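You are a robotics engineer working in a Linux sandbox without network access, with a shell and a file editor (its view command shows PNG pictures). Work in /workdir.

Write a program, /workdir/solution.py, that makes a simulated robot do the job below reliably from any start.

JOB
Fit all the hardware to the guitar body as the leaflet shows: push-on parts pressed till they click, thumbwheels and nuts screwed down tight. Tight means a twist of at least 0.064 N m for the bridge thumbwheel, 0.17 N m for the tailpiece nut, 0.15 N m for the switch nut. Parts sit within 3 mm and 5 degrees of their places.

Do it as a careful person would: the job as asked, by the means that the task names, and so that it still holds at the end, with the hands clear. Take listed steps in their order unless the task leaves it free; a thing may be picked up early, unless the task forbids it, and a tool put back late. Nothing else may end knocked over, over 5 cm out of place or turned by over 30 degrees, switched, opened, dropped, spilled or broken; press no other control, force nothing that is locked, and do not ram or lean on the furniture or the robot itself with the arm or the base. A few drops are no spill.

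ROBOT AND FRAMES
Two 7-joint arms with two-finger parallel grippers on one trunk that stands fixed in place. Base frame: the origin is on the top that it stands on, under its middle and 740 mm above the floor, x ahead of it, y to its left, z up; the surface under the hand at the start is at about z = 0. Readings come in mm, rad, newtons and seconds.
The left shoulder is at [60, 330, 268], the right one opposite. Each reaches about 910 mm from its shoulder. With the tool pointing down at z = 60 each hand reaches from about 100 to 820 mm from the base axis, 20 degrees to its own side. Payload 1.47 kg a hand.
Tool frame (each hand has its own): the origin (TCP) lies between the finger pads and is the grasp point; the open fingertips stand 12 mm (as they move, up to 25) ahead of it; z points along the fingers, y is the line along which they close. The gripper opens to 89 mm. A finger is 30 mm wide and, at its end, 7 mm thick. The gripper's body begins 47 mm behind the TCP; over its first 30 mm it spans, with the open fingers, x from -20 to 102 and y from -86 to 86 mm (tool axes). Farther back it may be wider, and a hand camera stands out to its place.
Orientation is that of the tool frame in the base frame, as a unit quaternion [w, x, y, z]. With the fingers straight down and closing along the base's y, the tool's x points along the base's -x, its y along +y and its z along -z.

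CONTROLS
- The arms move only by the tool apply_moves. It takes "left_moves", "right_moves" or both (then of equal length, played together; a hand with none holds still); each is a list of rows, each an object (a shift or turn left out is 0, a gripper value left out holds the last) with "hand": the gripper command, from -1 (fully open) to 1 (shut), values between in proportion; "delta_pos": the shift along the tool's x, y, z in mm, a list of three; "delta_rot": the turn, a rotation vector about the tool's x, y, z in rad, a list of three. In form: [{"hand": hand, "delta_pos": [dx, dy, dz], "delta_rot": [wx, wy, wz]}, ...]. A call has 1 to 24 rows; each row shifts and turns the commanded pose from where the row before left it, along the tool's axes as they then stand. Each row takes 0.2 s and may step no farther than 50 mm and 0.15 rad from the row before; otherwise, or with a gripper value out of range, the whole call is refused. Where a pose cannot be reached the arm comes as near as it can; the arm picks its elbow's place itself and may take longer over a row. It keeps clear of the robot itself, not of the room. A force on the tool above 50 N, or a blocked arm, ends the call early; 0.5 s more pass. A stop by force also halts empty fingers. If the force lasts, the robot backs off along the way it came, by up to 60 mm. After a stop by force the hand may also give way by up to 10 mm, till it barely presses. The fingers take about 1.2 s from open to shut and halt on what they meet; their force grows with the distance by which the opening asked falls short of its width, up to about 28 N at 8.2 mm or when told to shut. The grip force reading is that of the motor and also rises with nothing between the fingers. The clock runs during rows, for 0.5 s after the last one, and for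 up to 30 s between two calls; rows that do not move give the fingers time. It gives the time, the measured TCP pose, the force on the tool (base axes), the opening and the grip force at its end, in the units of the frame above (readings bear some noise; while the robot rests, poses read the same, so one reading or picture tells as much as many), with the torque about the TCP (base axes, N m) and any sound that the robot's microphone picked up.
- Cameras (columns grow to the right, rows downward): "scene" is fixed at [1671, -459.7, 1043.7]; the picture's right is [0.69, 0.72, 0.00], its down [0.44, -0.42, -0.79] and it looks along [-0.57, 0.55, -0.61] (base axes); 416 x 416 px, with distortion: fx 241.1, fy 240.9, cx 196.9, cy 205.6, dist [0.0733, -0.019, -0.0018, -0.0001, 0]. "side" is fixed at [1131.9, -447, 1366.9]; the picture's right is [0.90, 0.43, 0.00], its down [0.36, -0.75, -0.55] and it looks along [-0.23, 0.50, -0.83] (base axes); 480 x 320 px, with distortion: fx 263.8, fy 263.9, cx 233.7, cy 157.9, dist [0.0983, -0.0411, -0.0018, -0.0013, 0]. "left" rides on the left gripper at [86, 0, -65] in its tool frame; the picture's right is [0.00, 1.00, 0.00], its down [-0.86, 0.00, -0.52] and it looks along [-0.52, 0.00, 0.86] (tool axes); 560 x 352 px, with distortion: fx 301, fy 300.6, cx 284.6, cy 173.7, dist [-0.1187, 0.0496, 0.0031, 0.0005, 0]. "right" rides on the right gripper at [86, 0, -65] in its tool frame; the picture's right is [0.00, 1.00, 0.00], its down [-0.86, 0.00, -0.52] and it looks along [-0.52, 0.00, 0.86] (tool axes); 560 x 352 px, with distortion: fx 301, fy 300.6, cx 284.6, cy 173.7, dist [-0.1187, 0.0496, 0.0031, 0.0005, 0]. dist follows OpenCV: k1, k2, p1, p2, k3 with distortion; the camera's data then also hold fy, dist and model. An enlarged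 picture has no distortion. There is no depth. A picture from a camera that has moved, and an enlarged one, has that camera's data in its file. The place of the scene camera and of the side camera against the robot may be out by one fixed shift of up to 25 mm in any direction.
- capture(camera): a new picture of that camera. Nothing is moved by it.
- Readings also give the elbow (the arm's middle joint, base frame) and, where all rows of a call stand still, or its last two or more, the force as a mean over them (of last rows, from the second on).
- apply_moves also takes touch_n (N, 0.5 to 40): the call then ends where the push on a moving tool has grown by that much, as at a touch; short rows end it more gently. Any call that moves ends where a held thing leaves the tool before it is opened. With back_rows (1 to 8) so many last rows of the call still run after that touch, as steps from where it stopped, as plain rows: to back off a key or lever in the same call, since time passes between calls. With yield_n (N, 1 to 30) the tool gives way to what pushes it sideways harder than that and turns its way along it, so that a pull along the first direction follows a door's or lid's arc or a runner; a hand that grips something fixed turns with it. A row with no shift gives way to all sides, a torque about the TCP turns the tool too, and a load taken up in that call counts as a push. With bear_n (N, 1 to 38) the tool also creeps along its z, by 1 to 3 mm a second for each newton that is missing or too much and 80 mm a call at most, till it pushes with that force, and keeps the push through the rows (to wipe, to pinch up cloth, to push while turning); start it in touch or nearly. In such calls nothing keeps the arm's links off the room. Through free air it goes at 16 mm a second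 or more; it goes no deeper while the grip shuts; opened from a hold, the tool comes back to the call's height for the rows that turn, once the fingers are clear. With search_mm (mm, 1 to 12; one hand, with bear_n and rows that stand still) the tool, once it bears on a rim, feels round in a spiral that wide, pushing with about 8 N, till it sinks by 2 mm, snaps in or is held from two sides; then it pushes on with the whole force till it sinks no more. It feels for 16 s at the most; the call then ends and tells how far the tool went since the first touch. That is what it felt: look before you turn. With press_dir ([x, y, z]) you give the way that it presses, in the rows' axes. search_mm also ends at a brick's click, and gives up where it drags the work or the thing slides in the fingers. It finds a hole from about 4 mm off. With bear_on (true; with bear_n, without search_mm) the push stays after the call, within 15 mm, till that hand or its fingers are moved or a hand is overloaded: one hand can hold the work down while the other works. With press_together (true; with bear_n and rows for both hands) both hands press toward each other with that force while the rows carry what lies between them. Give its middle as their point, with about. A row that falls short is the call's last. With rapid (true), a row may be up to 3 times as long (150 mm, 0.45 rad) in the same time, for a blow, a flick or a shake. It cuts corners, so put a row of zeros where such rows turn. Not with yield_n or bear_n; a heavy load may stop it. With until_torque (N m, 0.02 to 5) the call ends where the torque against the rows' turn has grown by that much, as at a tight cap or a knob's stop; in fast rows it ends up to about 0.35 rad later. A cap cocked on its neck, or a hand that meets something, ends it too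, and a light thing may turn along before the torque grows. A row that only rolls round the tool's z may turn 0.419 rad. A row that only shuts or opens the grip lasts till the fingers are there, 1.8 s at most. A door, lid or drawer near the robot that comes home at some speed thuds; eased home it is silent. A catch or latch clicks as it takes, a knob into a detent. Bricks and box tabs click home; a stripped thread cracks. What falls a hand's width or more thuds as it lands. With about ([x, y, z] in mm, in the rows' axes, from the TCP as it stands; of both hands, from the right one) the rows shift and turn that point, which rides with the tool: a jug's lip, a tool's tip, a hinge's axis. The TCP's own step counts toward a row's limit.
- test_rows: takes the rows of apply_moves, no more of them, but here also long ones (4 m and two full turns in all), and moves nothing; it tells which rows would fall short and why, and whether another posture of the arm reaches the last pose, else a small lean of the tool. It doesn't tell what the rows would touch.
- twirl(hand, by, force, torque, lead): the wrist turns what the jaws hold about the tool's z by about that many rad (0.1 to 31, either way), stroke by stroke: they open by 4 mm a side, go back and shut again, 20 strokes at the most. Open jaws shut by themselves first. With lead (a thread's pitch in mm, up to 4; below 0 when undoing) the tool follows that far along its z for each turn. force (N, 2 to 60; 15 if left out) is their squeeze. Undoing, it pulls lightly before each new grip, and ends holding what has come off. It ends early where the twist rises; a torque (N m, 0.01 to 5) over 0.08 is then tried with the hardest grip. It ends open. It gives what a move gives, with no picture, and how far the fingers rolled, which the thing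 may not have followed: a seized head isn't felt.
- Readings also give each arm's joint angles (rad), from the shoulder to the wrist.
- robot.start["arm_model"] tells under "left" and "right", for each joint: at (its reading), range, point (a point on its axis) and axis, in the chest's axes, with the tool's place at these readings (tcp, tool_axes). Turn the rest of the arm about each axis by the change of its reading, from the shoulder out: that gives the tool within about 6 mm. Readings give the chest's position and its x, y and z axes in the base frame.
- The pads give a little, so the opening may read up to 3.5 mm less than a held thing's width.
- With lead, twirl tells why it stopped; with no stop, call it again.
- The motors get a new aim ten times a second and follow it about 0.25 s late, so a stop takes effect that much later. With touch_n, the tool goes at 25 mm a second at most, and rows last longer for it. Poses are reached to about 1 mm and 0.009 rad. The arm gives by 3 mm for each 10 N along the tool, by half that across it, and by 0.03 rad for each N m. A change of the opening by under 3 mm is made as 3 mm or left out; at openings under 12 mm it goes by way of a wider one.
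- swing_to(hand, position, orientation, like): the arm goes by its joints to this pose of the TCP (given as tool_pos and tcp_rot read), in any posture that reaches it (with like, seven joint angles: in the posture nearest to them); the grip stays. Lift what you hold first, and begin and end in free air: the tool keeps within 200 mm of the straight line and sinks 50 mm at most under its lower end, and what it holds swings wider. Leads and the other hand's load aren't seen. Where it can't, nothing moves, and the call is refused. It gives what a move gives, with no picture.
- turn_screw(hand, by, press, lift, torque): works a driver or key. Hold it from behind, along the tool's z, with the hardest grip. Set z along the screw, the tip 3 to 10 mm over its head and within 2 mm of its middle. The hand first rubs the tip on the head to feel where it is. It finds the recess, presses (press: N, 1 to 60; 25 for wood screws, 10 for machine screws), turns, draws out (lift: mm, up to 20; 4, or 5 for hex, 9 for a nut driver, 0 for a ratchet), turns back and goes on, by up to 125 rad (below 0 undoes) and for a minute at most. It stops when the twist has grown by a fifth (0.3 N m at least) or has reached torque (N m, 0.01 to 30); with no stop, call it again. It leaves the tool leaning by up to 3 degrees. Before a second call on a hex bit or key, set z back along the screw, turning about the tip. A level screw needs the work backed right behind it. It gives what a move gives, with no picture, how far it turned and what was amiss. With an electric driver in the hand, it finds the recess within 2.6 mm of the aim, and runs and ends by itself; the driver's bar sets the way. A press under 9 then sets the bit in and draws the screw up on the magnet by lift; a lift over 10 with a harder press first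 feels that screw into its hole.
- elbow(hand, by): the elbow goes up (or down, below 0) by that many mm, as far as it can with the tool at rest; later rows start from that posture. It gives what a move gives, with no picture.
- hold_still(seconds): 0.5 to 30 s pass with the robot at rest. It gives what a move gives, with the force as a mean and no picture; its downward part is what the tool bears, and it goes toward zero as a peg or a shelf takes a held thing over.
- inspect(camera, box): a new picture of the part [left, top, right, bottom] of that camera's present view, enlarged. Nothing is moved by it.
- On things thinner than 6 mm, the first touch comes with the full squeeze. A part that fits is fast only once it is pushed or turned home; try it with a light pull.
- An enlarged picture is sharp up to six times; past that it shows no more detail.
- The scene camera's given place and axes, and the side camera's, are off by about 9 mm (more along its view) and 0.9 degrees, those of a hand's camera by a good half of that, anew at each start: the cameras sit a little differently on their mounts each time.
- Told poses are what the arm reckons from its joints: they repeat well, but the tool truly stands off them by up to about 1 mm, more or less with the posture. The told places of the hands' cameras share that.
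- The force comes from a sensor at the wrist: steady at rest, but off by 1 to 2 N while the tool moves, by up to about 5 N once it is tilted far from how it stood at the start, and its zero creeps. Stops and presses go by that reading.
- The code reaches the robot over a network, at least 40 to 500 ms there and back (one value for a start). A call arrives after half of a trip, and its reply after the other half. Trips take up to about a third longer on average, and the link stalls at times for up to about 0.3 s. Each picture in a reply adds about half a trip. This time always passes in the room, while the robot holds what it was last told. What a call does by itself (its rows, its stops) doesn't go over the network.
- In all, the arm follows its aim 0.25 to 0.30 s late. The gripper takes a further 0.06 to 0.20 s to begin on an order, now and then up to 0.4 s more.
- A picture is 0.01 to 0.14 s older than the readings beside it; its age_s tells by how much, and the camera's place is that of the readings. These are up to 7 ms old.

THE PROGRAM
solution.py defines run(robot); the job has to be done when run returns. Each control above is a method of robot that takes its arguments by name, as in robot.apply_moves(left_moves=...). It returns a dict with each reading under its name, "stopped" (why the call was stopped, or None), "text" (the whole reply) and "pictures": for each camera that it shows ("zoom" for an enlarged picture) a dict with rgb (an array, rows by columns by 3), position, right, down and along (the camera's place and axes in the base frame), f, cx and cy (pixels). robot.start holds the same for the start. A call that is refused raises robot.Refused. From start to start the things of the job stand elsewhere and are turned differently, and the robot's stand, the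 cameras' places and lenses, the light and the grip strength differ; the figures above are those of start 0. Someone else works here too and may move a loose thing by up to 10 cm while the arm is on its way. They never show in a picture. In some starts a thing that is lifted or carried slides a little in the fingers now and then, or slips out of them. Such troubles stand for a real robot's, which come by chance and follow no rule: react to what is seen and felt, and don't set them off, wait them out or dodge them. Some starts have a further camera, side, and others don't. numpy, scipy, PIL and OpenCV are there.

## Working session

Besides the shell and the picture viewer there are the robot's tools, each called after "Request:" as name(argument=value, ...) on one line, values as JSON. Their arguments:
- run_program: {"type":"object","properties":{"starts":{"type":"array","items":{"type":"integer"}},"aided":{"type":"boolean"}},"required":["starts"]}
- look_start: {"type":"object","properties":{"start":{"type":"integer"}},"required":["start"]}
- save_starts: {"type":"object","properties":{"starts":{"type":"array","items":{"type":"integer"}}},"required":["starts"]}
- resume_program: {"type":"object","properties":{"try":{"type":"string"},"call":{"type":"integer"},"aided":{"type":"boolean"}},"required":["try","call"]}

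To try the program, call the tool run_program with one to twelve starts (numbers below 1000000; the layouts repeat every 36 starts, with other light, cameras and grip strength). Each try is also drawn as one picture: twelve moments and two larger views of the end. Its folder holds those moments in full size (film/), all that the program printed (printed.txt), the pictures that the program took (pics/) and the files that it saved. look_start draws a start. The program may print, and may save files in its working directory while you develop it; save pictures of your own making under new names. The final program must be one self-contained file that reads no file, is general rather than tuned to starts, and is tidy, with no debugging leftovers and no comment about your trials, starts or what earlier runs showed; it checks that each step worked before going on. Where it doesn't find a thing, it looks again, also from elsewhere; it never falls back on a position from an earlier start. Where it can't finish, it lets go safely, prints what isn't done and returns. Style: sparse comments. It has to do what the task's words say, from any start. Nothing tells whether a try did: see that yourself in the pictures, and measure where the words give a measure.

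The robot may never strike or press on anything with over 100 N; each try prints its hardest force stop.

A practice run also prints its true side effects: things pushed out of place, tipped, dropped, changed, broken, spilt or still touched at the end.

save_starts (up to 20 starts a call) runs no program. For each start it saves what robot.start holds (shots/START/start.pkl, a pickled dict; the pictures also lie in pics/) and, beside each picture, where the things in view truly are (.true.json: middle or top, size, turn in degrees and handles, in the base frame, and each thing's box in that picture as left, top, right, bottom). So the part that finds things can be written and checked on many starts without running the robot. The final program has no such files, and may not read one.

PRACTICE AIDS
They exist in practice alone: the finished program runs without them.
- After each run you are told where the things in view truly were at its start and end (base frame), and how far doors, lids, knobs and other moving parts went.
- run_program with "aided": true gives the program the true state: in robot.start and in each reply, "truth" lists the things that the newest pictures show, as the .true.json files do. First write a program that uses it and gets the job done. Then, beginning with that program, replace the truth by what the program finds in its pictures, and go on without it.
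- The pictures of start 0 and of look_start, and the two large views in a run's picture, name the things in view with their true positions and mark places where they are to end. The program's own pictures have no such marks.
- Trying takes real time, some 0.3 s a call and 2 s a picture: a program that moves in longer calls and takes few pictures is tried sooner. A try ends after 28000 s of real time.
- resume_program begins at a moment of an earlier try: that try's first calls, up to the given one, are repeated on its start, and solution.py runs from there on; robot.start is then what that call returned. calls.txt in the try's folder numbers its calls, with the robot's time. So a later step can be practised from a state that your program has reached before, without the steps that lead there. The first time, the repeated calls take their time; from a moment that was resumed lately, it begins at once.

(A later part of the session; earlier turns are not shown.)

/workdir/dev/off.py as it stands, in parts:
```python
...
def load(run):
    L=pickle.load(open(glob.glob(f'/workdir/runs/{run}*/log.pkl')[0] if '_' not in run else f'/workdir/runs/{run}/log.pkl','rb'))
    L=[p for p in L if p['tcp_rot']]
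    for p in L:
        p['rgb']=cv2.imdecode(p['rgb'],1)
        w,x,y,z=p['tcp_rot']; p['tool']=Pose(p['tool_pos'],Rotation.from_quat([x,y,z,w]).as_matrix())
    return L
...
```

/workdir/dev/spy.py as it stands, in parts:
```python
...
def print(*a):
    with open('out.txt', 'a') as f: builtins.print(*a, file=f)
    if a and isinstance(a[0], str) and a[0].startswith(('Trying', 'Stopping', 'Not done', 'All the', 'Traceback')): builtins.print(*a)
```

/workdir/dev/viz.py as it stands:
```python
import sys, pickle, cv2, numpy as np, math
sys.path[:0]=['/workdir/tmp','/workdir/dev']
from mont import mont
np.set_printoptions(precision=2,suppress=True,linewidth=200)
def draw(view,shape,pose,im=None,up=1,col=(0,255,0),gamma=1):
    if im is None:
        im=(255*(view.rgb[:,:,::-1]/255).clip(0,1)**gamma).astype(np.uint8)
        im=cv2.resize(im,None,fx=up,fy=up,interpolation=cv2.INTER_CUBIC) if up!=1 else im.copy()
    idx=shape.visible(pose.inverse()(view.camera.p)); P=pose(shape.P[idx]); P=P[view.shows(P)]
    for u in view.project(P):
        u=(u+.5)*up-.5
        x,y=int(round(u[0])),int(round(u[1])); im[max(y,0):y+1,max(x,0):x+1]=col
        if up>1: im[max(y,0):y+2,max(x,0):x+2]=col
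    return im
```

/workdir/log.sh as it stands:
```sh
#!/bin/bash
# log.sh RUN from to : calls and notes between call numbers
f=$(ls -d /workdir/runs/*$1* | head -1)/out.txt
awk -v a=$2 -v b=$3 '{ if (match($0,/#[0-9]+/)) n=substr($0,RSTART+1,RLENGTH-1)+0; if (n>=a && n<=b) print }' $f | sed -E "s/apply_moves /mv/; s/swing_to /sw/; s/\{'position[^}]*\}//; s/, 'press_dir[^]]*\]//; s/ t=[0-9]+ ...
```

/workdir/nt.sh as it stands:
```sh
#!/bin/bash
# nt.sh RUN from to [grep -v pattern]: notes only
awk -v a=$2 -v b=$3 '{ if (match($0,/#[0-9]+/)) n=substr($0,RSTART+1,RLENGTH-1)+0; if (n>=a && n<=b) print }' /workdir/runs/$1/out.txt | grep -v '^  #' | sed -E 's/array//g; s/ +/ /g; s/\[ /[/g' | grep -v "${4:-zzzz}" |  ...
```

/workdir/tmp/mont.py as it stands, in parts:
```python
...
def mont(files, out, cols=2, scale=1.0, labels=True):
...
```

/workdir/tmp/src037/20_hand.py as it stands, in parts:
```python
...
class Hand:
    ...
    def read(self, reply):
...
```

```bash
cd /workdir; ./log.sh 037_start210 775 792 | cut -c1-190; echo; ./log.sh 037_start215 1515 1548 | cut -c1-190; echo; ./log.sh 037_start218 620 630 | cut -c1-190
```

```text
#775 guitar [519.31 -85.28 -0.1 ] 89.67 support 0.88
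#775 check proud [-0.17 0.16 0.38] support 0.86 colour 1.0
 #776 mvr p=[516.7,-111.9,114.0] F=[-0.4,1.4,-0.4] w=59.7 
 #777 mvr p=[519.0,-110.9,114.1] F=[-0.4,1.4,0.3] w=59.7 
 #778 mvr p=[519.0,-110.9,114.0] F=[-0.5,1.5,0.2] w=41.6 
 #779 mvr p=[519.8,-111.6,78.8] F=[-0.9,1.5,0.7] w=41.6 
 #780 mvr T p=[519.5,-110.8,74.0] F=[-0.3,1.5,0.4] w=41.6 STOP:row 7 touch 
 #781 mvr p=[519.2,-110.8,73.7] F=[-2.2,0.5,13.2] w=42.4 g=2.1 
 #782 mvr p=[519.3,-111.0,74.3] F=[-4.6,0.0,26.2] w=38.3 g=16.2 
 #783 mvr p=[519.4,-111.8,73.9] F=[-1.1,1.2,23.8] w=39.7 g=5.1 
 #784 mvr p=[519.3,-112.1,73.7] F=[-2.0,0.5,32.4] w=40.5 g=7.0 
 #785 mvr p=[518.7,-111.9,74.7] F=[-2.6,2.5,4.7] w=38.3 STOP:row 4 the force on the tool passed its limit at 50 N (the readings are from after the stop) 
 #786 mvr p=[518.9,-112.3,74.3] F=[-0.5,0.9,0.7] w=41.6 g=1.9 STOP:row 10 the force on the tool passed its limit at 99 N (the readings are from after the stop) ['heard: pop','stops so far: 2
 #787 mvr p=[520.2,-113.3,71.9] F=[-7.4,-4.5,42.3] w=47.2 g=13.5 
 #788 mvr p=[519.7,-113.4,68.0] F=[0.3,0.1,35.2] w=60.8 g=20.0 
#788 pressed 42 heard False proud -5.1
 #789 mvr p=[519.8,-113.2,73.8] F=[-0.2,1.3,-0.4] w=46.7 STOP:row 9 the held thing left the tool 
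 #790 mvr p=[519.7,-112.8,113.7] F=[-0.7,1.6,-0.4] w=41.6 
 #791 mvr p=[519.1,-113.3,113.5] F=[-0.4,1.5,-0.2] w=59.7 
#792 guitar [519.74 -85.26 -0.28] 89.7 support 0.88
#792 check proud [ 0.35 0.37 -0.93] support 0.77 colour 1.0
#792 RESULT pickup ring ok 1 691 101
#792 == pickup ring [68. 0. 41.9]
#792 lead pickup ring [ 502.8 -493.74 7.36] 0.8

 #1515 mvr p=[469.9,62.9,116.9] F=[0.2,1.6,-1.5] w=22.9 g=28.0 
 #1516 mvr p=[609.3,-137.5,117.1] F=[0.0,2.2,-1.5] w=22.9 g=28.0 
#1518 held [ 0.03 0.57 -0.44] -0.0 0.65 [-1.29 0.56 -0.18] -0.16 0.68
#1518 guitar [526.7 19.07 -0.47] 90.15 support 0.72
 #1519 mvr p=[609.3,-138.6,92.9] F=[0.5,2.0,-1.2] w=22.9 g=27.6 
 #1520 mvr p=[608.8,-137.7,85.8] F=[0.3,1.6,-1.8] w=22.9 g=27.5 
 #1521 mvr T p=[609.1,-137.5,84.4] F=[0.1,1.7,-0.9] w=22.9 g=27.9 STOP:row 4 touch 
#1521 probe [0. 0.] off [ 0.39 -0.61] proud 9.5
 #1522 mvr p=[609.0,-137.6,84.4] F=[2.0,3.1,1.8] w=22.9 g=28.2 
 #1523 mvr p=[609.1,-137.5,84.4] F=[-1.4,1.8,4.5] w=22.9 g=27.6 
#1523 eased 9.5
 #1524 mvr p=[609.2,-137.5,84.4] F=[-0.4,1.7,1.0] w=22.9 g=27.9 
 #1525 mvr p=[608.9,-137.7,85.2] F=[0.1,1.8,-1.7] w=22.9 g=27.0 
 #1526 mvr p=[609.5,-138.5,86.3] F=[0.0,1.7,-1.6] w=22.9 g=27.5 
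 #1527 mvr T p=[610.0,-138.4,75.5] F=[-0.5,1.1,-0.7] w=22.9 g=28.2 STOP:row 10 touch 
#1527 probe [1.2 0. ] off [1.02 0.5 ] proud 0.7
 #1528 mvr p=[610.8,-137.6,75.4] F=[0.2,1.7,-1.5] w=29.9 
 #1529 mvr p=[610.1,-138.2,115.7] F=[0.2,1.6,-1.7] w=29.9 
 #1530 mvr p=[608.9,-137.9,115.7] F=[0.2,2.0,-1.6] w=29.9 
 #1531 mvr p=[609.0,-138.0,115.7] F=[0.4,1.8,-1.5] w=0.0 g=22.7 
 #1532 mvr p=[612.4,-137.9,104.0] F=[0.0,1.2,10.0] w=0.0 g=21.9 
 #1533 mvr T p=[611.9,-138.5,104.4] F=[0.6,2.2,0.1] w=0.0 g=22.0 STOP:row 4 touch 
 #1534 mvr p=[611.0,-138.9,104.6] F=[-0.7,0.9,19.3] w=0.0 g=21.6 
 #1535 mvr p=[611.3,-138.9,104.6] F=[-1.0,0.6,22.7] w=0.0 g=22.5 
 #1536 mvr p=[611.2,-138.9,104.6] F=[-0.8,0.9,32.0] w=0.0 g=22.7 
 #1537 mvr p=[611.7,-139.2,104.2] F=[-0.4,0.5,40.4] w=0.0 g=21.8 
 #1538 mvr p=[611.0,-139.1,104.4] F=[-1.0,1.1,42.9] w=0.0 g=22.1 
 #1539 mvr p=[611.0,-139.5,104.8] F=[-1.2,1.2,2.4] w=0.0 g=22.3 STOP:row 4 the force on the tool passed its limit at 52 N (the readings are from after the stop) 
 #1540 mvr p=[606.2,-141.7,88.4] F=[-2.1,0.4,2.1] w=0.0 g=22.3 STOP:row 13 the force on the tool passed its limit at 166 N (the readings are from after the stop) ['heard: snap','stops so far
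 #1541 mvr p=[605.7,-142.0,88.1] F=[-10.4,-2.2,45.2] w=0.0 g=22.1 
 #1542 mvr p=[604.4,-142.5,88.6] F=[-2.8,0.2,3.7] w=0.0 g=22.6 STOP:row 2 the force on the tool passed its limit at 51 N (the readings are from after the stop) 
#1542 pressed 42 heard True proud 1.5
 #1543 mvr p=[604.3,-142.5,88.5] F=[-2.8,0.0,10.2] w=0.0 g=21.7 
 #1544 mvr p=[604.2,-142.6,88.5] F=[-1.0,1.0,9.1] w=0.0 g=21.8 
 #1545 mvr p=[602.3,-143.1,109.6] F=[0.5,1.5,-1.3] w=0.0 g=22.7 
 #1546 mvr p=[602.3,-143.1,109.5] F=[0.0,1.6,-1.2] w=59.7 
#1547 guitar [526.46 18.89 -0.73] 90.22 support 0.75
#1547 check proud [ 0.03 -0.07 0.49] support 0.88 colour 1.0
#1547 RESULT black knob ok 1 1482 65
#1547 == black knob [-132. -121. 44.6]
#1547 lead black knob [574.18 305.61 3.23] 0.93
 #1548 mvr p=[601.8,-143.4,164.8] F=[0.4,1.7,-1.0] w=59.7 

 #620 mvr p=[505.3,-2.6,72.4] F=[1.5,0.8,20.5] w=47.2 g=5.3 
 #621 mvr p=[505.3,-2.4,71.9] F=[1.3,-0.6,22.5] w=49.1 g=6.4 
 #622 mvr p=[505.5,-3.2,73.6] F=[-2.2,-1.6,33.2] w=41.2 g=3.4 
 #623 mvr p=[505.5,-3.7,73.4] F=[-1.7,-2.7,36.5] w=41.6 g=8.4 
 #624 mvr p=[505.2,-4.0,73.5] F=[-0.7,-0.9,33.4] w=43.5 g=10.7 
 #625 mvr p=[504.9,-2.7,73.7] F=[2.9,4.6,30.2] w=42.0 g=1.2 
 #626 mvr p=[505.0,-4.0,72.7] F=[-2.0,-1.8,43.1] w=44.8 g=12.1 
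 #627 mvr p=[504.7,-3.1,75.0] F=[-0.4,1.3,2.3] w=38.4 STOP:row 2 the force on the tool passed its limit at 50 N (the readings are from after the stop) ['heard: pop','stops so far: 1,the hard
 #628 mvr p=[505.2,-4.6,73.9] F=[-4.4,-2.8,40.4] w=41.2 g=13.8 ['heard: snap','stops so far: 1,the hardest at 50 N']
 #629 mvr p=[505.1,-5.1,73.7] F=[-1.5,-2.0,42.7] w=42.0 g=16.2 
#629 pressed 42 heard True proud 0.5
 #630 mvr p=[504.1,-5.3,74.1] F=[1.5,1.9,4.6] w=42.8 
```

```bash
cd /workdir; ./log.sh 037_start210 735 775 | cut -c1-150; echo; ./log.sh 037_start218 606 620 | cut -c1-150; for f in runs/03[3-7]_start*/out.txt; do awk '/== /{k=$3" "$4} /pressed/{print k, $3, $5}' $f; done | sed 's/ \[[^ ]*//' | sort | uniq -c
```

```text
 #735 mvr p=[533.3,-111.3,113.5] F=[-0.8,1.1,-0.3] w=56.7 
 #736 mvr p=[519.8,-110.8,114.0] F=[-0.3,1.3,-0.3] w=56.7 
 #737 mvr p=[519.8,-110.7,113.9] F=[-0.3,1.4,-0.3] w=42.1 
 #738 mvr p=[519.8,-111.2,79.2] F=[-0.7,1.6,0.2] w=42.1 
 #739 mvr T p=[520.0,-111.3,73.9] F=[-0.2,1.5,0.2] w=42.1 STOP:row 6 touch 
 #740 mvr p=[519.9,-111.3,73.6] F=[-2.3,0.3,12.9] w=42.4 g=2.1 
 #741 mvr p=[519.9,-111.5,73.5] F=[-1.3,0.5,13.9] w=42.9 g=2.0 
 #742 mvr p=[519.7,-111.6,74.2] F=[-2.7,-0.3,24.2] w=38.9 g=13.0 
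 #743 mvr p=[519.7,-111.8,74.1] F=[-1.0,1.0,24.0] w=38.9 g=7.0 
 #744 mvr p=[519.7,-112.2,73.6] F=[-1.8,0.4,31.9] w=40.8 g=6.5 
 #745 mvr p=[519.8,-112.3,73.5] F=[-3.4,0.5,34.1] w=41.3 g=7.5 
 #746 mvr p=[519.7,-112.6,73.5] F=[-1.8,1.2,33.3] w=41.3 g=7.3 
 #747 mvr p=[519.5,-112.5,72.2] F=[0.7,0.4,37.9] w=48.1 g=12.1 
 #748 mvr p=[519.4,-112.2,67.5] F=[0.9,1.9,34.8] w=61.6 g=19.6 
 #749 mvr p=[519.3,-112.5,71.3] F=[-4.0,1.0,49.7] w=50.8 g=19.9 
 #750 mvr p=[519.0,-112.7,72.9] F=[-2.8,0.4,46.0] w=45.6 g=15.8 
#750 pressed 42 heard False proud -0.3
 #751 mvr p=[517.8,-112.3,74.3] F=[-0.3,1.5,0.2] w=40.0 STOP:row 10 the held thing left the tool 
 #752 mvr p=[517.3,-112.4,113.1] F=[-0.6,1.3,-0.8] w=42.9 
 #753 mvr p=[517.6,-112.2,113.7] F=[-0.5,1.4,-0.3] w=59.9 
#754 guitar [519.58 -84.96 -0.32] 89.68 support 0.86
#754 check proud [-0.11 0.05 0.27] support 0.9 colour 1.0
 #755 mvr p=[517.6,-112.2,113.7] F=[-0.5,1.4,-0.1] w=59.9 
 #756 mvr p=[519.8,-111.5,113.5] F=[-0.3,1.3,-0.3] w=59.9 
 #757 mvr p=[519.8,-111.5,113.5] F=[-0.4,1.3,-0.2] w=42.1 
 #758 mvr p=[519.3,-110.5,79.3] F=[-0.4,1.2,0.1] w=42.1 
 #759 mvr T p=[519.5,-111.1,73.9] F=[-0.5,1.5,0.2] w=42.1 STOP:row 5 touch 
 #760 mvr p=[519.4,-110.6,73.6] F=[-2.6,0.3,12.9] w=42.9 g=2.3 
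 #761 mvr p=[519.4,-110.7,73.5] F=[-1.6,0.4,14.2] w=42.9 g=2.3 
 #762 mvr p=[519.4,-111.1,73.9] F=[-1.5,0.6,22.2] w=40.0 
 #763 mvr p=[519.4,-111.2,73.6] F=[-3.7,-0.9,33.7] w=40.5 g=7.3 
 #764 mvr p=[519.4,-111.4,73.6] F=[-2.5,-0.7,35.0] w=40.8 g=7.5 
 #765 mvr p=[519.3,-112.0,73.7] F=[1.1,0.9,31.8] w=40.5 g=6.9 
 #766 mvr p=[519.2,-112.0,73.7] F=[0.5,0.9,32.0] w=40.5 g=6.6 
 #767 mvr p=[519.1,-112.4,72.0] F=[-1.2,1.6,40.3] w=48.3 g=13.0 
 #768 mvr p=[518.9,-111.9,68.4] F=[-1.2,1.7,38.5] w=59.7 g=22.5 
 #769 mvr p=[518.9,-112.7,73.1] F=[-4.7,-2.3,49.7] w=44.3 g=16.0 
 #770 mvr p=[518.7,-112.3,68.3] F=[1.9,3.6,33.4] w=59.1 g=19.0 
#770 pressed 42 heard False proud -4.6
 #771 mvr p=[518.8,-111.6,74.1] F=[2.7,3.4,8.9] w=38.9 g=2.2 
 #772 mvr p=[517.2,-111.7,73.9] F=[-0.1,1.5,0.3] w=41.6 STOP:row 4 the held thing left the tool 
 #773 mvr p=[516.7,-111.9,114.4] F=[-0.8,1.5,-0.6] w=41.6 
 #774 mvr p=[516.7,-111.9,114.0] F=[-0.3,1.3,-0.4] w=59.7 
#775 guitar [519.31 -85.28 -0.1 ] 89.67 support 0.88
#775 check proud [-0.17 0.16 0.38] support 0.86 colour 1.0

 #606 mvr p=[493.8,-1.0,87.6] F=[0.4,0.5,0.1] w=50.0 g=26.2 
 #607 mvr p=[494.0,-1.9,80.2] F=[0.5,0.8,0.3] w=50.0 g=26.6 
 #608 mvr T p=[494.7,-0.8,66.3] F=[0.3,0.2,2.8] w=50.0 g=27.1 
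#608 probe [0. 0.] off [ 0.6 -0.58] proud -1.7
 #609 mvr p=[494.5,-0.8,66.4] F=[0.5,0.4,1.2] w=50.0 g=27.7 
 #610 mvr p=[494.5,-0.8,66.3] F=[0.5,0.7,0.3] w=56.8 
 #611 mvr p=[493.9,-0.9,114.3] F=[0.6,0.7,0.0] w=56.8 
 #612 mvr p=[505.8,-0.6,114.5] F=[0.4,0.7,0.1] w=56.8 
 #613 mvr p=[505.7,-2.2,114.5] F=[0.5,0.7,0.2] w=42.0 
 #614 mvr p=[505.2,-2.6,78.3] F=[0.5,0.9,0.3] w=42.0 
 #615 mvr T p=[505.7,-1.2,74.2] F=[0.3,0.6,0.3] w=42.0 STOP:row 5 touch 
 #616 mvr p=[505.6,-1.7,73.9] F=[-1.5,-0.1,11.7] w=42.8 g=1.9 
 #617 mvr p=[505.7,-1.8,74.4] F=[-0.4,1.0,12.4] w=39.6 
 #618 mvr p=[505.5,-2.4,72.6] F=[0.2,1.0,20.4] w=47.2 g=5.2 
 #619 mvr p=[505.3,-2.1,74.5] F=[-2.2,-0.7,27.9] w=37.9 g=16.5 
 #620 mvr p=[505.3,-2.6,72.4] F=[1.5,0.8,20.5] w=47.2 g=5.3 
      5 black knob 13 True
     27 black knob 23 True
      6 black knob 33 True
      1 black knob 42 True
      9 black pickup 23 True
      7 black pickup 33 True
      3 bridge 9 False
     12 cream pickup 23 True
      5 cream pickup 33 True
      1 orange knob 13 True
     24 orange knob 23 True
     11 orange knob 33 True
     13 pickguard 23 True
      7 pickguard 33 True
      1 pickup ring 13 True
     24 pickup ring 23 True
      2 pickup ring 33 True
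      3 pickup ring 42 False
      1 pickup ring 42 True
      6 switch tip 23 True
      5 switch tip 33 True
     10 switch washer 9 False
      3 tailpiece 9 False
```

```bash
cd /workdir; cat pic.py; ./pic.py 037_start215 2 1 1517 1518 1547
```

```text
#!/usr/bin/env python3
# pic.py RUN cols scale n n a-b ... : pictures by Spy number
exec(open('/workdir/dev/off.py').read())
run=os.path.basename(glob.glob(f'/workdir/runs/*{sys.argv[1]}*')[0]) if (os:=__import__('os')) else 0
L=load(run); sel=[]
for a in sys.argv[4:]:
    lo,hi=(map(int,a.split('-')) if '-' in a else (int(a),int(a))); sel+=[p for p in L if lo<=p['n']<=hi]
ims=[]
for p in sel:
    im=(255*(p['rgb'][:,:,::-1]/p['white'][::-1]/255).clip(0,1)**.7).astype(np.uint8).copy() if 'white' in p else p['rgb'][:,:,::-1].copy()
    im=cv2.resize(im,(560,352)); cv2.putText(im,str(p['n']),(3,22),0,.8,(0,255,255),2); ims.append(im)
mont(ims,'/workdir/tmp/a.png',int(sys.argv[2]),float(sys.argv[3]))
```

View /workdir/tmp/a.png

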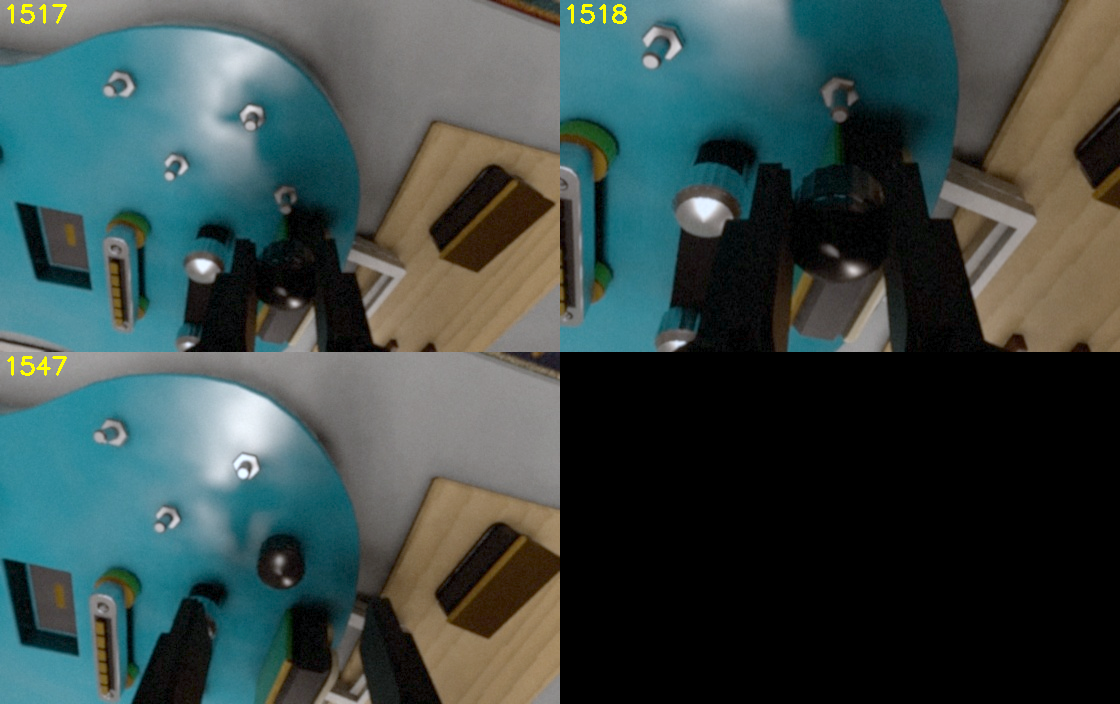

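```bash
cd /workdir; ./log.sh 037_start210 722 735 | cut -c1-150
```

```text
 #722 mvr p=[523.7,-353.4,113.5] F=[-0.8,1.5,-0.4] w=56.7 
 #723 mvr T p=[524.0,-352.8,41.7] F=[-1.0,1.0,-0.1] w=56.7 
 #724 mvr T p=[524.2,-352.8,32.6] F=[-0.8,1.2,0.1] w=56.7 
 #725 mvr p=[524.2,-352.8,32.8] F=[-0.8,1.4,0.2] w=50.0 g=27.2 
 #726 mvr p=[524.8,-352.8,113.2] F=[-0.9,1.0,-0.1] w=50.0 g=27.2 
 #727 mvr p=[530.3,-110.2,111.8] F=[-0.5,1.2,-0.4] w=50.0 g=26.9 
#729 held [-0.29 0. 2.73] 0.0 0.54 [0.46 0.16 5.39] 0.07 0.89
#729 guitar [519.82 -85.24 -0.02] 89.71 support 0.78
 #730 mvr p=[533.8,-111.6,93.0] F=[-0.4,1.3,0.5] w=50.0 g=26.8 
 #731 mvr p=[532.9,-111.3,85.4] F=[-1.3,1.4,-0.1] w=50.0 g=27.3 
 #732 mvr T p=[533.3,-111.2,71.0] F=[-0.4,1.9,3.1] w=50.0 g=27.4 
#732 probe [0. 0.] off [0.12 0.05] proud -1.7
 #733 mvr p=[533.3,-111.2,71.1] F=[-0.6,1.6,0.5] w=50.0 g=27.1 
 #734 mvr p=[533.7,-111.1,71.1] F=[-0.6,1.7,0.2] w=56.7 
 #735 mvr p=[533.3,-111.3,113.5] F=[-0.8,1.1,-0.3] w=56.7 
```

```bash
cd /workdir; ./nt.sh 037_start210 691 730 "grip own" ; ./pic.py 037_start210 3 0.8 691-729 754
```

```text
#691 guitar [519.21 -84.96 -0.44] 89.72 support 0.91
#691 check proud [0. -0.05 -0.15] support 0.71 colour 1.0
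#691 RESULT black pickup ok 1 631 60
#691 == pickup ring [-26. 0. 41.9]
#691 lead pickup ring [522.09 -361.14 7.35] 0.97
#694 above [(np.float64(0.98), ([522., -361., 11.])), (np.float64(0.98), ([522., -361., 11.])), (np.float64(0.98), ([522., -361., 11.]))]
#698 identify pickup ring 0.93 [] [522.41 -360.95 11.88] tilt 0.0
#706 DROPPED pickup ring [520.4 -217.2 113.6]
#706 trouble the right hand was stopped on its way (forced drop)
#711 above []
#714 lead pickup ring [511.94 -351.53 7.02] 1.07
#716 above [(np.float64(0.98), ([512., -352., 11.])), (np.float64(0.98), ([512., -352., 11.])), (np.float64(0.98), ([512., -352., 11.]))]
#720 identify pickup ring 0.94 [] [512.5 -351.74 11.88] tilt 0.0
#729 held [-0.29 0. 2.73] 0.0 0.54 [0.46 0.16 5.39] 0.07 0.89
#729 guitar [519.82 -85.24 -0.02] 89.71 support 0.78
```

View /workdir/tmp/a.png

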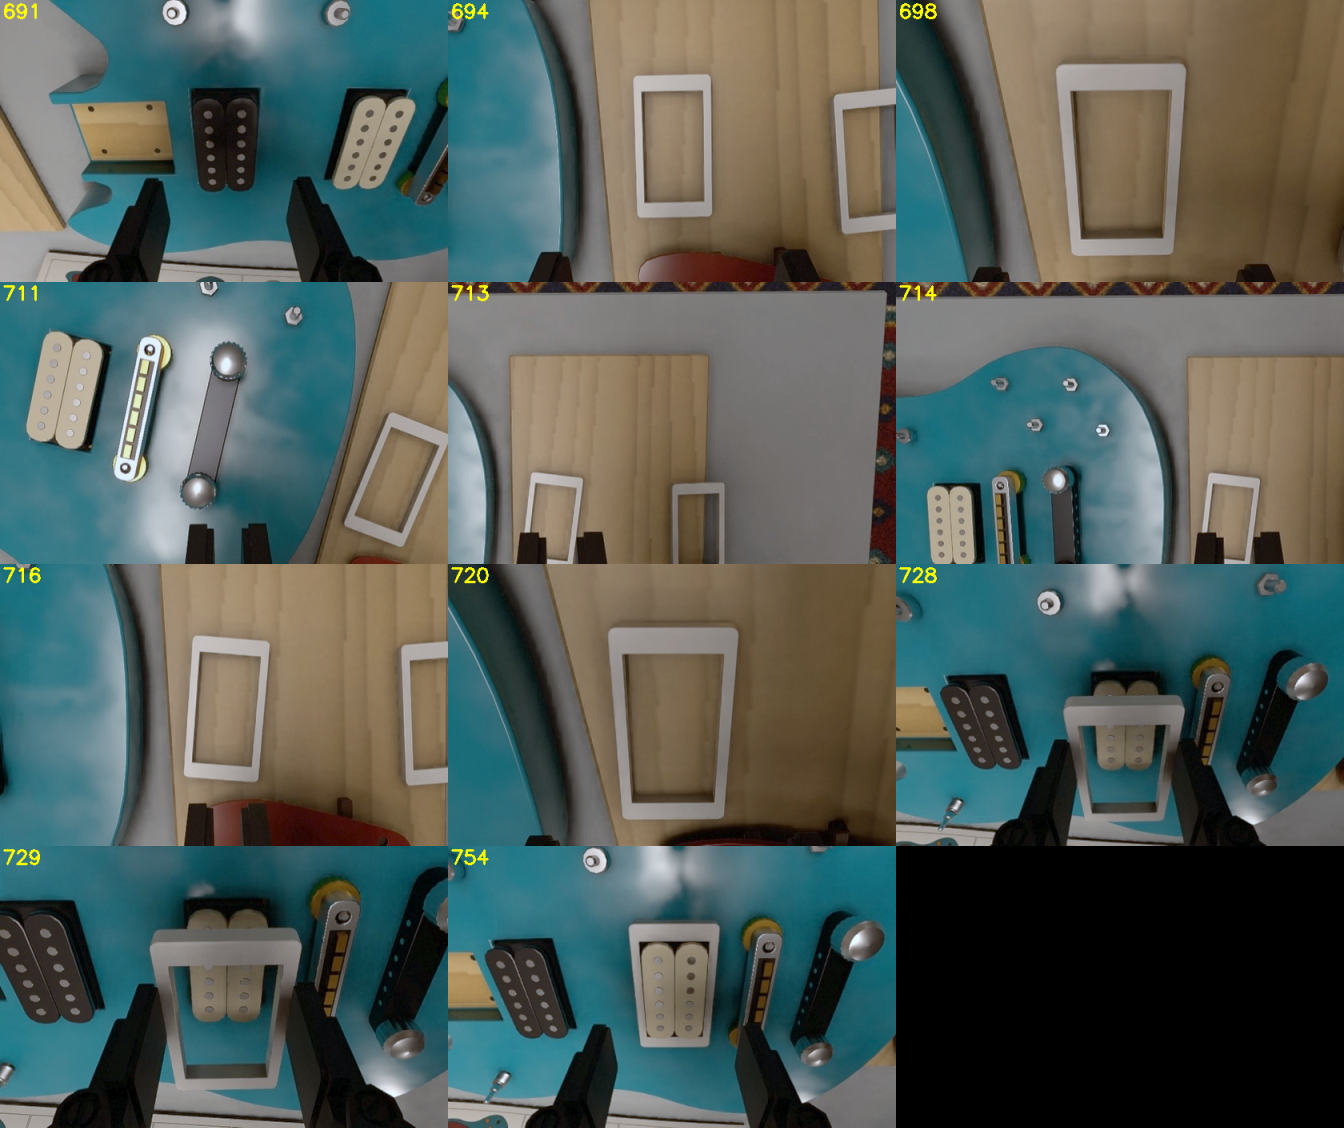

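```bash
cd /workdir; ls runs | sed 's/_start.*//' | uniq -c | awk '$1>=6{printf "%s(%s) ", $2, $1}'; echo; for f in runs/0[12]*_start*/out.txt runs/03[0-5]_start*/out.txt; do grep -q DROPPED $f && continue; awk -v f=$(basename $(dirname $f)) '/== /{k=$3" "$4} /^  #/{ if (/left the tool/ && g>20) {match($0,/p=\[[^]]*\]/); q=substr($0,RSTART,RLENGTH); match($0,/row [0-9]+/); print f, k, prev, "->", q, substr($0,RSTART,RLENGTH)}; match($0,/p=\[[^]]*\]/); prev=substr($0,RSTART,RLENGTH); match($0,/ g=[0-9.]+/); g=substr($0,RSTART+3,RLENGTH-3)+0 }' $f; done | cut -c1-150 | tail -50
```

```text
014(12) 017(7) 019(6) 022(6) 023(8) 024(6) 027(12) 029(10) 031(12) 035(12) 037(12) 
020_start0 tailpiece [-124. p=[438.2, 376.1, 117.1] -> p=[447.7, 146.7, 116.3] row 7
021_start14 tailpiece nut p=[464.5, 360.4, 34.4] -> p=[464.1, 360.6, 115.4] row 3
022_start50 tailpiece nut p=[464.1, 303.4, 115.5] -> p=[472.5, 193.8, 115.4] row 4
022_start58 tailpiece nut p=[446.6, -90.5, 115.1] -> p=[485.9, -203.5, 115.4] row 4
022_start58 tailpiece nut p=[441.8, -97.2, 114.8] -> p=[485.8, -204.6, 114.4] row 3
023_start81 switch tip p=[597.8, 370.4, 36.2] -> p=[597.9, 374.3, 36.4] row 5
023_start81 switch tip p=[605.4, 369.8, 36.3] -> p=[605.8, 375.6, 36.0] row 4
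023_start81 switch tip p=[611.4, 368.8, 36.0] -> p=[611.2, 363.6, 36.2] row 4
023_start81 switch tip p=[597.6, 368.3, 36.2] -> p=[597.5, 372.7, 36.3] row 4
023_start81 switch tip p=[620.8, 366.7, 36.2] -> p=[621.0, 372.9, 36.2] row 5
023_start81 switch tip p=[621.4, 366.3, 36.0] -> p=[621.7, 372.7, 36.1] row 5
023_start81 switch tip p=[621.9, 365.5, 36.1] -> p=[621.8, 371.6, 36.3] row 4
023_start81 switch tip p=[599.5, 367.5, 36.2] -> p=[599.9, 373.8, 36.4] row 5
025_start95  p=[447.3, -76.6, 68.4] -> p=[443.9, -72.1, 78.3] row 1
025_start95  p=[445.6, -66.5, 68.4] -> p=[445.0, -66.4, 93.1] row 1
027_start119 cream pickup p=[597.6, -429.0, 49.9] -> p=[597.7, -429.1, 130.3] row 3
027_start119 cream pickup p=[619.3, -429.1, 49.7] -> p=[619.0, -428.6, 129.5] row 3
027_start129 pickguard [ p=[416.0, -391.7, 110.0] -> p=[548.3, -129.0, 107.8] row 8
027_start129 pickguard [ p=[551.8, -175.2, 86.8] -> p=[551.8, -174.5, 131.0] row 2
029_start138 switch tip p=[445.6, -94.8, 139.5] -> p=[444.1, -33.4, 139.5] row 9
031_start160 thumbwheel [-76. p=[519.4, 315.6, 114.0] -> p=[539.8, 77.6, 115.3] row 7
031_start169 tailpiece nut p=[459.5, 389.6, 34.7] -> p=[458.8, 389.8, 115.2] row 3
031_start169 tailpiece nut p=[457.6, 390.0, 115.3] -> p=[548.8, -29.3, 113.1] row 12
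034_start160 tailpiece nut p=[463.7, 311.2, 36.5] -> p=[463.4, 311.2, 116.7] row 3
035_start173 pickguard [ p=[420.2, -301.2, 109.9] -> p=[614.9, 101.7, 108.2] row 12
035_start188 tailpiece nut p=[465.0, 203.5, 115.5] -> p=[456.4, 81.8, 114.6] row 4
035_start192 tailpiece nut p=[463.6, 360.1, 115.0] -> p=[498.0, 154.2, 114.9] row 6
035_start192 switch nut p=[616.2, 504.8, 27.6] -> p=[615.3, 504.3, 115.3] row 3
035_start199 switch nut p=[386.7, 512.0, 115.8] -> p=[441.9, 245.8, 115.8] row 12
```

```bash
cd /workdir; cat > tmp/fails.py <<'E'
import glob,re,sys
for f in sorted(glob.glob(f'/workdir/runs/{sys.argv[1]}_start*/out.txt')):
    L=[l.rstrip() for l in open(f) if l.startswith('#')]
    blk=[]
    for l in L:
        if ' == ' in l: blk=[]
        blk.append(l)
        if 'RESULT' in l and ' ok ' not in l and re.search(sys.argv[2], l):
            d=[x for x in blk if 'DROPPED' in x]
            print(f.split('/')[-2], re.sub(' +',' ',l), re.sub(' +',' ',d[0]) if d else 'no drop')
            i=blk.index(d[0]) if d else 0
            out=[re.sub(r' +',' ',x)[:int(sys.argv[4])] for x in blk[i+2:] if re.search(' (lead|identify|trouble|lost) ',x)]
            for x in out[:int(sys.argv[3])]: print('    ',x)
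E
python3 tmp/fails.py 037 "switch tip" 5 90
```

```text
037_start210 #1302 RESULT switch tip LOST 0 1238 64 no drop
     #1242 lead switch tip [ 416.25 -386.25 8. ] 0.9
     #1244 lead switch tip [ 435. -385. 8.] 0.9
     #1246 lead switch tip [ 500. -175. 42.] 0.9
     #1248 lead switch tip [ 470. -171.25 42. ] 0.9
     #1250 lead switch tip [ 471.25 -133.75 42. ] 0.9
037_start211 #1210 RESULT switch tip LOST 0 1159 51 no drop
     #1162 lead switch tip [ 422.5 -347.5 8. ] 0.9
     #1164 lead switch tip [ 503.75 -256.25 8. ] 0.9
     #1166 lead switch tip [ 480. -255. 8.] 0.9
     #1168 lead switch tip [ 463.75 -253.75 8. ] 0.9
     #1170 lead switch tip [ 466.25 -163.75 42. ] 0.9
037_start212 #1060 RESULT switch tip LOST 0 1007 53 no drop
     #1010 lead switch tip [ 410. -297.5 8. ] 0.9
     #1012 lead switch tip [ 510. -118.75 42. ] 0.9
     #1015 lead switch tip [ 537.5 -120. 42. ] 0.9
     #1017 lead switch tip [ 426.25 -258.75 42. ] 0.9
     #1020 lead switch tip [473.75 -5. 42. ] 0.9
037_start213 #1202 RESULT switch tip LOST 0 1146 56 no drop
     #1150 lead switch tip [ 512.5 -205. 42. ] 0.9
     #1152 lead switch tip [ 475. -138.75 42. ] 0.9
     #1156 lead switch tip [ 552.5 -207.5 42. ] 0.9
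     #1159 lead switch tip [ 548.75 -147.5 42. ] 0.9
     #1161 lead switch tip [ 506.25 -175. 42. ] 0.9
037_start214 #1189 RESULT switch tip LOST 0 1133 56 no drop
     #1136 lead switch tip [ 410. -297.5 8. ] 0.9
     #1138 lead switch tip [ 403.75 -210. 8. ] 0.9
     #1140 lead switch tip [ 435. -267.5 8. ] 0.9
     #1142 lead switch tip [ 486.25 -215. 8. ] 0.9
     #1144 lead switch tip [ 471.25 -182.5 8. ] 0.9
037_start215 #1482 RESULT switch tip LOST 0 1431 51 no drop
     #1434 lead switch tip [ 550. -120. 42.] 0.9
     #1436 lead switch tip [496.25 -66.25 42. ] 0.9
     #1438 lead switch tip [567.5 -63.75 42. ] 0.9
     #1440 lead switch tip [431.25 261.25 42. ] 0.9
     #1442 lead switch tip [485. -50. 42.] 0.77
037_start216 #1583 RESULT switch tip LOST 0 1531 52 no drop
     #1534 lead switch tip [ 422.5 -346.25 8. ] 0.9
     #1536 lead switch tip [ 458.75 -260. 8. ] 0.9
     #1538 lead switch tip [ 490. -173.75 42. ] 0.9
     #1540 lead switch tip [ 517.5 -125. 42. ] 0.9
     #1543 lead switch tip [ 490. -121.25 42. ] 0.9
037_start217 #1419 RESULT switch tip LOST 0 1368 51 no drop
     #1371 lead switch tip [ 493.75 -111.25 42. ] 0.9
     #1373 lead switch tip [ 510. -110. 42.] 0.9
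     #1375 lead switch tip [ 537.5 -108.75 42. ] 0.9
     #1377 lead switch tip [481.25 37.5 42. ] 0.9
     #1379 lead switch tip [518.75 58.75 42. ] 0.9
037_start219 #1181 RESULT switch tip LOST 0 1126 55 no drop
     #1131 lead switch tip [ 412.5 -297.5 8. ] 0.9
     #1133 lead switch tip [ 483.75 -116.25 42. ] 0.9
     #1136 lead switch tip [ 501.25 -112.5 42. ] 0.9
     #1138 lead switch tip [ 593.75 -248.75 8. ] 0.9
     #1141 lead switch tip [ 577.5 -207.5 8. ] 0.9
```

```bash
cd /workdir; ls -l --time-style=full-iso runs/037_start2{10,13,14,15}/out.txt | awk '{print $7}'; python3 tmp/fails.py 037 "(cream|black) pickup" 7 100
```

```text
23:15:57.111852282
23:54:40.658743258
00:48:51.664718853
23:48:26.443338493
037_start211 #721 RESULT cream pickup LOST 1 576 145 #593 DROPPED cream pickup [ 549.2 -193.4 129.2]
     #600 identify cream pickup 0.18 [0.1] [ 545.37 -177.28 64.97] tilt 2.28
     #604 lead cream pickup [ 520. -140. 42.] 0.9
     #610 identify cream pickup 0.22 [0.12] [ 501.3 -130.78 71.63] tilt 2.67
     #610 lead cream pickup [ 510.87 -335.3 23.55] 0.82
     #617 identify cream pickup 0.62 [0.19] [ 507.32 -336.17 10.29] tilt 3.12
     #621 lead cream pickup [ 593.75 -252.5 8. ] 0.9
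     #627 identify cream pickup 0.39 [0.15] [ 574.01 -259.9 25.04] tilt 2.11
037_start211 #813 RESULT black pickup LOST 0 721 92 no drop
     #725 lead black pickup [ 520. -138.75 42. ] 0.9
     #727 lead black pickup [ 592.5 -252.5 8. ] 0.9
     #730 lead black pickup [590. 120. 8.] 0.9
     #733 lead black pickup [590. 97.5 8. ] 0.9
     #735 lead black pickup [542.5 216.25 8. ] 0.88
     #760 lead black pickup [546.25 197.5 8. ] 0.86
     #762 lead black pickup [ 592.5 -231.25 42. ] 0.86
037_start214 #601 RESULT black pickup LOST 1 490 111 #505 DROPPED black pickup [545.5 44.8 131.6]
     #513 lead black pickup [599.79 -12.75 37.92] 0.95
     #522 identify black pickup 0.39 [0.19] [581.92 3.17 43.75] tilt 1.45
     #522 lead black pickup [603.75 255. 42. ] 0.78
     #529 identify black pickup 0.18 [0.17] [616.57 284.54 26.85] tilt 1.57
     #534 identify black pickup 0.26 [0.14] [578.01 230.07 36.85] tilt 1.57
     #539 lead black pickup [499.13 2.7 52.74] 0.84
     #542 lead black pickup [524.72 6.35 44.83] 0.77
037_start215 #840 RESULT cream pickup LOST 3 620 220 #644 DROPPED cream pickup [509.1 -6.4 130.6]
     #651 identify cream pickup 0.2 [0.31] [528.72 1.12 44.85] tilt 1.57
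     #655 lead cream pickup [547.91 -63.71 52.69] 0.91
     #661 identify cream pickup 0.71 [0.12] [544.79 -79.32 68.94] tilt 0.61
     #672 trouble something is in the way of the fingers at the cream pickup
     #681 identify cream pickup 0.35 [0.15] [538.05 -79.36 68.13] tilt 2.51
     #684 identify cream pickup 0.21 [0.12] [535.27 -78.17 44.85] tilt 1.57
     #688 lead cream pickup [536.48 -63.16 36.32] 0.86
037_start215 #943 RESULT black pickup LOST 1 840 103 #863 DROPPED black pickup [572.5 -91.2 130. ]
     #871 lead black pickup [540. -78.75 42. ] 0.9
     #880 identify black pickup 0.51 [0.21] [530.37 -83.06 64.55] tilt 2.57
     #883 identify black pickup 0.42 [0.19] [530.09 -88.97 65.25] tilt 2.06
     #883 lead black pickup [526.52 -95.92 54.58] 0.9
     #890 identify black pickup 0.51 [0.18] [530.83 -84.87 64.56] tilt 2.12
     #893 identify black pickup 0.38 [0.18] [530.1 -90.75 65.92] tilt 1.54
     #899 lead black pickup [492.5 -78.75 42. ] 0.9
037_start216 #849 RESULT cream pickup LOST 1 670 179 #745 DROPPED cream pickup [527.5 -60.7 129.7]
     #752 identify cream pickup 0.3 [0.25] [540.57 -73.08 44.85] tilt 1.57
     #756 lead cream pickup [541.25 147.5 42. ] 0.83
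     #763 identify cream pickup 0.34 [0.13] [522.92 121.89 21.72] tilt 2.56
     #768 identify cream pickup 0.35 [0.15] [540.12 123.47 38.72] tilt 3.06
     #768 lead cream pickup [535. 161.25 8. ] 0.74
     #775 identify cream pickup 0.18 [0.17] [521.62 151.17 26.85] tilt 1.57
     #780 lead cream pickup [512.5 147.5 42. ] 0.77
037_start217 #867 RESULT black pickup FAIL 6 731 136 #747 DROPPED black pickup [498.7 97.9 129.2]
     #755 identify black pickup 0.51 [0.15] [500.44 99.26 35.45] tilt 3.04
     #760 lead black pickup [480.83 -12.56 52.75] 0.98
     #767 identify black pickup 0.34 [0.2] [483.82 -12.45 60.85] tilt 1.57
     #772 identify black pickup 0.34 [0.16] [506.45 -18.27 63.35] tilt 2.62
     #772 lead black pickup [477.44 19.69 46.59] 0.95
     #779 identify black pickup 0.4 [0.] [501.66 4.8 47.86] tilt 2.09
     #784 lead black pickup [553.45 -34.41 49.58] 1.03
037_start219 #582 RESULT cream pickup LOST 1 413 169 #429 DROPPED cream pickup [ 567.1 -250.7 130.5]
     #436 identify cream pickup 0.26 [0.09] [ 563.31 -226.36 20.88] tilt 3.04
     #441 identify cream pickup 0.26 [0.09] [ 600.35 -260.18 21.65] tilt 3.14
     #445 lead cream pickup [ 597.5 -235. 8. ] 0.9
     #451 identify cream pickup 0.22 [0.11] [ 586.08 -227.46 19.76] tilt 3.0
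     #456 identify cream pickup 0.32 [0.09] [ 587.74 -213.03 16.82] tilt 1.61
     #456 lead cream pickup [ 533.75 -113.75 42. ] 0.9
     #464 identify cream pickup 0.15 [0.19] [512.37 -93.78 44.85] tilt 1.57
037_start219 #703 RESULT black pickup LOST 1 582 121 #611 DROPPED black pickup [585.5 -80.5 130.9]
     #619 identify black pickup 0.25 [0.14] [581.86 -56.88 49.3 ] tilt 1.47
     #624 lead black pickup [ 697.5 -233.75 8. ] 0.9
     #626 lead black pickup [ 708.86 -261.07 13.28] 0.76
     #634 lead black pickup [ 602.52 -208.42 20.71] 0.89
     #640 identify black pickup 0.34 [0.14] [ 600.37 -208.62 15.66] tilt 1.9
     #643 identify black pickup 0.52 [0.15] [ 585.87 -213.63 16.88] tilt 1.6
     #643 lead black pickup [541.52 -88.39 41.15] 0.75
037_start220 #645 RESULT cream pickup LOST 2 510 135 #528 DROPPED cream pickup [ 525.3 -102.8 130.2]
     #537 lead cream pickup [ 543.57 -251.94 46.97] 0.91
     #543 identify cream pickup 0.62 [0.19] [ 508.52 -276.96 5.06] tilt 2.96
     #550 trouble something is in the way of the fingers at the cream pickup
     #561 identify cream pickup 0.59 [0.2] [ 506.91 -277.04 10.08] tilt 3.12
     #566 identify cream pickup 0.36 [0.13] [ 507.48 -286.44 13.2 ] tilt 1.6
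     #570 lead cream pickup [ 578.75 -230. 8. ] 0.9
     #576 identify cream pickup 0.25 [0.11] [ 601.75 -220.66 24.49] tilt 3.04
```

```bash
cd /workdir; python3 - <<'E'
exec(open('/workdir/dev/off.py').read())
ims=[]
for run,lo,hi in (('037_start211',622,627),('037_start214',514,522),('037_start219',635,640),('037_start220',571,576),('037_start216',746,752),('037_start217',748,755)):
    L=[p for p in load(run) if lo<=p['n']<=hi][-2:]
    for p in L:
        im=(255*(p['rgb'][:,:,::-1]/p['white'][::-1]/255).clip(0,1)**.7).astype(np.uint8).copy()
        im=cv2.resize(im,(560,352)); cv2.putText(im,run[-3:]+' '+str(p['n']),(3,22),0,.8,(0,255,255),2); ims.append(im)
mont(ims,'/workdir/tmp/a.png',4,0.7)
E
cat dev/off.py
```

```text
import sys, glob, pickle, time; sys.path[:0]=['/workdir/dev','/workdir/tmp']
for f in sorted(glob.glob('/workdir/src/*.py')): exec(compile(open(f).read(),f,'exec'))
from viz import *
def load(run):
    L=pickle.load(open(glob.glob(f'/workdir/runs/{run}*/log.pkl')[0] if '_' not in run else f'/workdir/runs/{run}/log.pkl','rb'))
    L=[p for p in L if p['tcp_rot']]
    for p in L:
        p['rgb']=cv2.imdecode(p['rgb'],1)
        w,x,y,z=p['tcp_rot']; p['tool']=Pose(p['tool_pos'],Rotation.from_quat([x,y,z,w]).as_matrix())
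    return L
def view(p,mount=None):
    return View(p,mount or Pose(*p['mount']),[(p['tool'], finger(side, p['grip_width']), 1.5) for side in (1,-1)],p.get('white',1.))
SURVEY=['016_start14']+[f'017_start{s}' for s in (4,9,13,22,27,65,108)]
def cal2(run,h):
    c=pickle.load(open('/workdir/tmp/cal2.pkl','rb'))[run,h]; return Pose(*c[:2]),Pose(*c[2:])
KINDS={'saddle bridge':BRIDGE,'tailpiece':TAILPIECE,'switch washer':WASHER,'black pickup':BLACK_PICKUP,'cream pickup':CREAM_PICKUP,'pickup ring':RING,'bridge thumbwheel':WHEEL,'tailpiece nut':NUT,'volume knob':ORANGE_KNOB,'tone knob':BLACK_KNOB,'switch nut':COLLAR,'switch tip':TIP,'pickguard':GUARD}
def things(L):
    T=[]
    for p in L:
        t=p['truth'] or []
        for o in (t['things'] if isinstance(t,dict) else t):
            if not any(o['name']==q['name'] and distance(o['centre'],q['centre'])<5 for q in T): T.append(o)
    return T
PAIRS=['018_start63']+[f'019_start{s}' for s in (59,36,52,48,43,44)]
def small(p,c,lim=4.):
    v=view(p); s=lim/v.scale(np.array(c,float))
    if s>=1: return v
    q=dict(p); H,W=p['rgb'].shape[:2]; w,h=round(W*s),round(H*s); sx,sy=w/W,h/H
    q['rgb']=cv2.resize(p['rgb'],(w,h),interpolation=cv2.INTER_AREA); q['f']=p['f']*sx; q['fy']=p.get('fy',p['f'])*sy; q['cx']=(p['cx']+.5)*sx-.5; q['cy']=(p['cy']+.5)*sy-.5
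    return view(q)
def note(*a): pass
```

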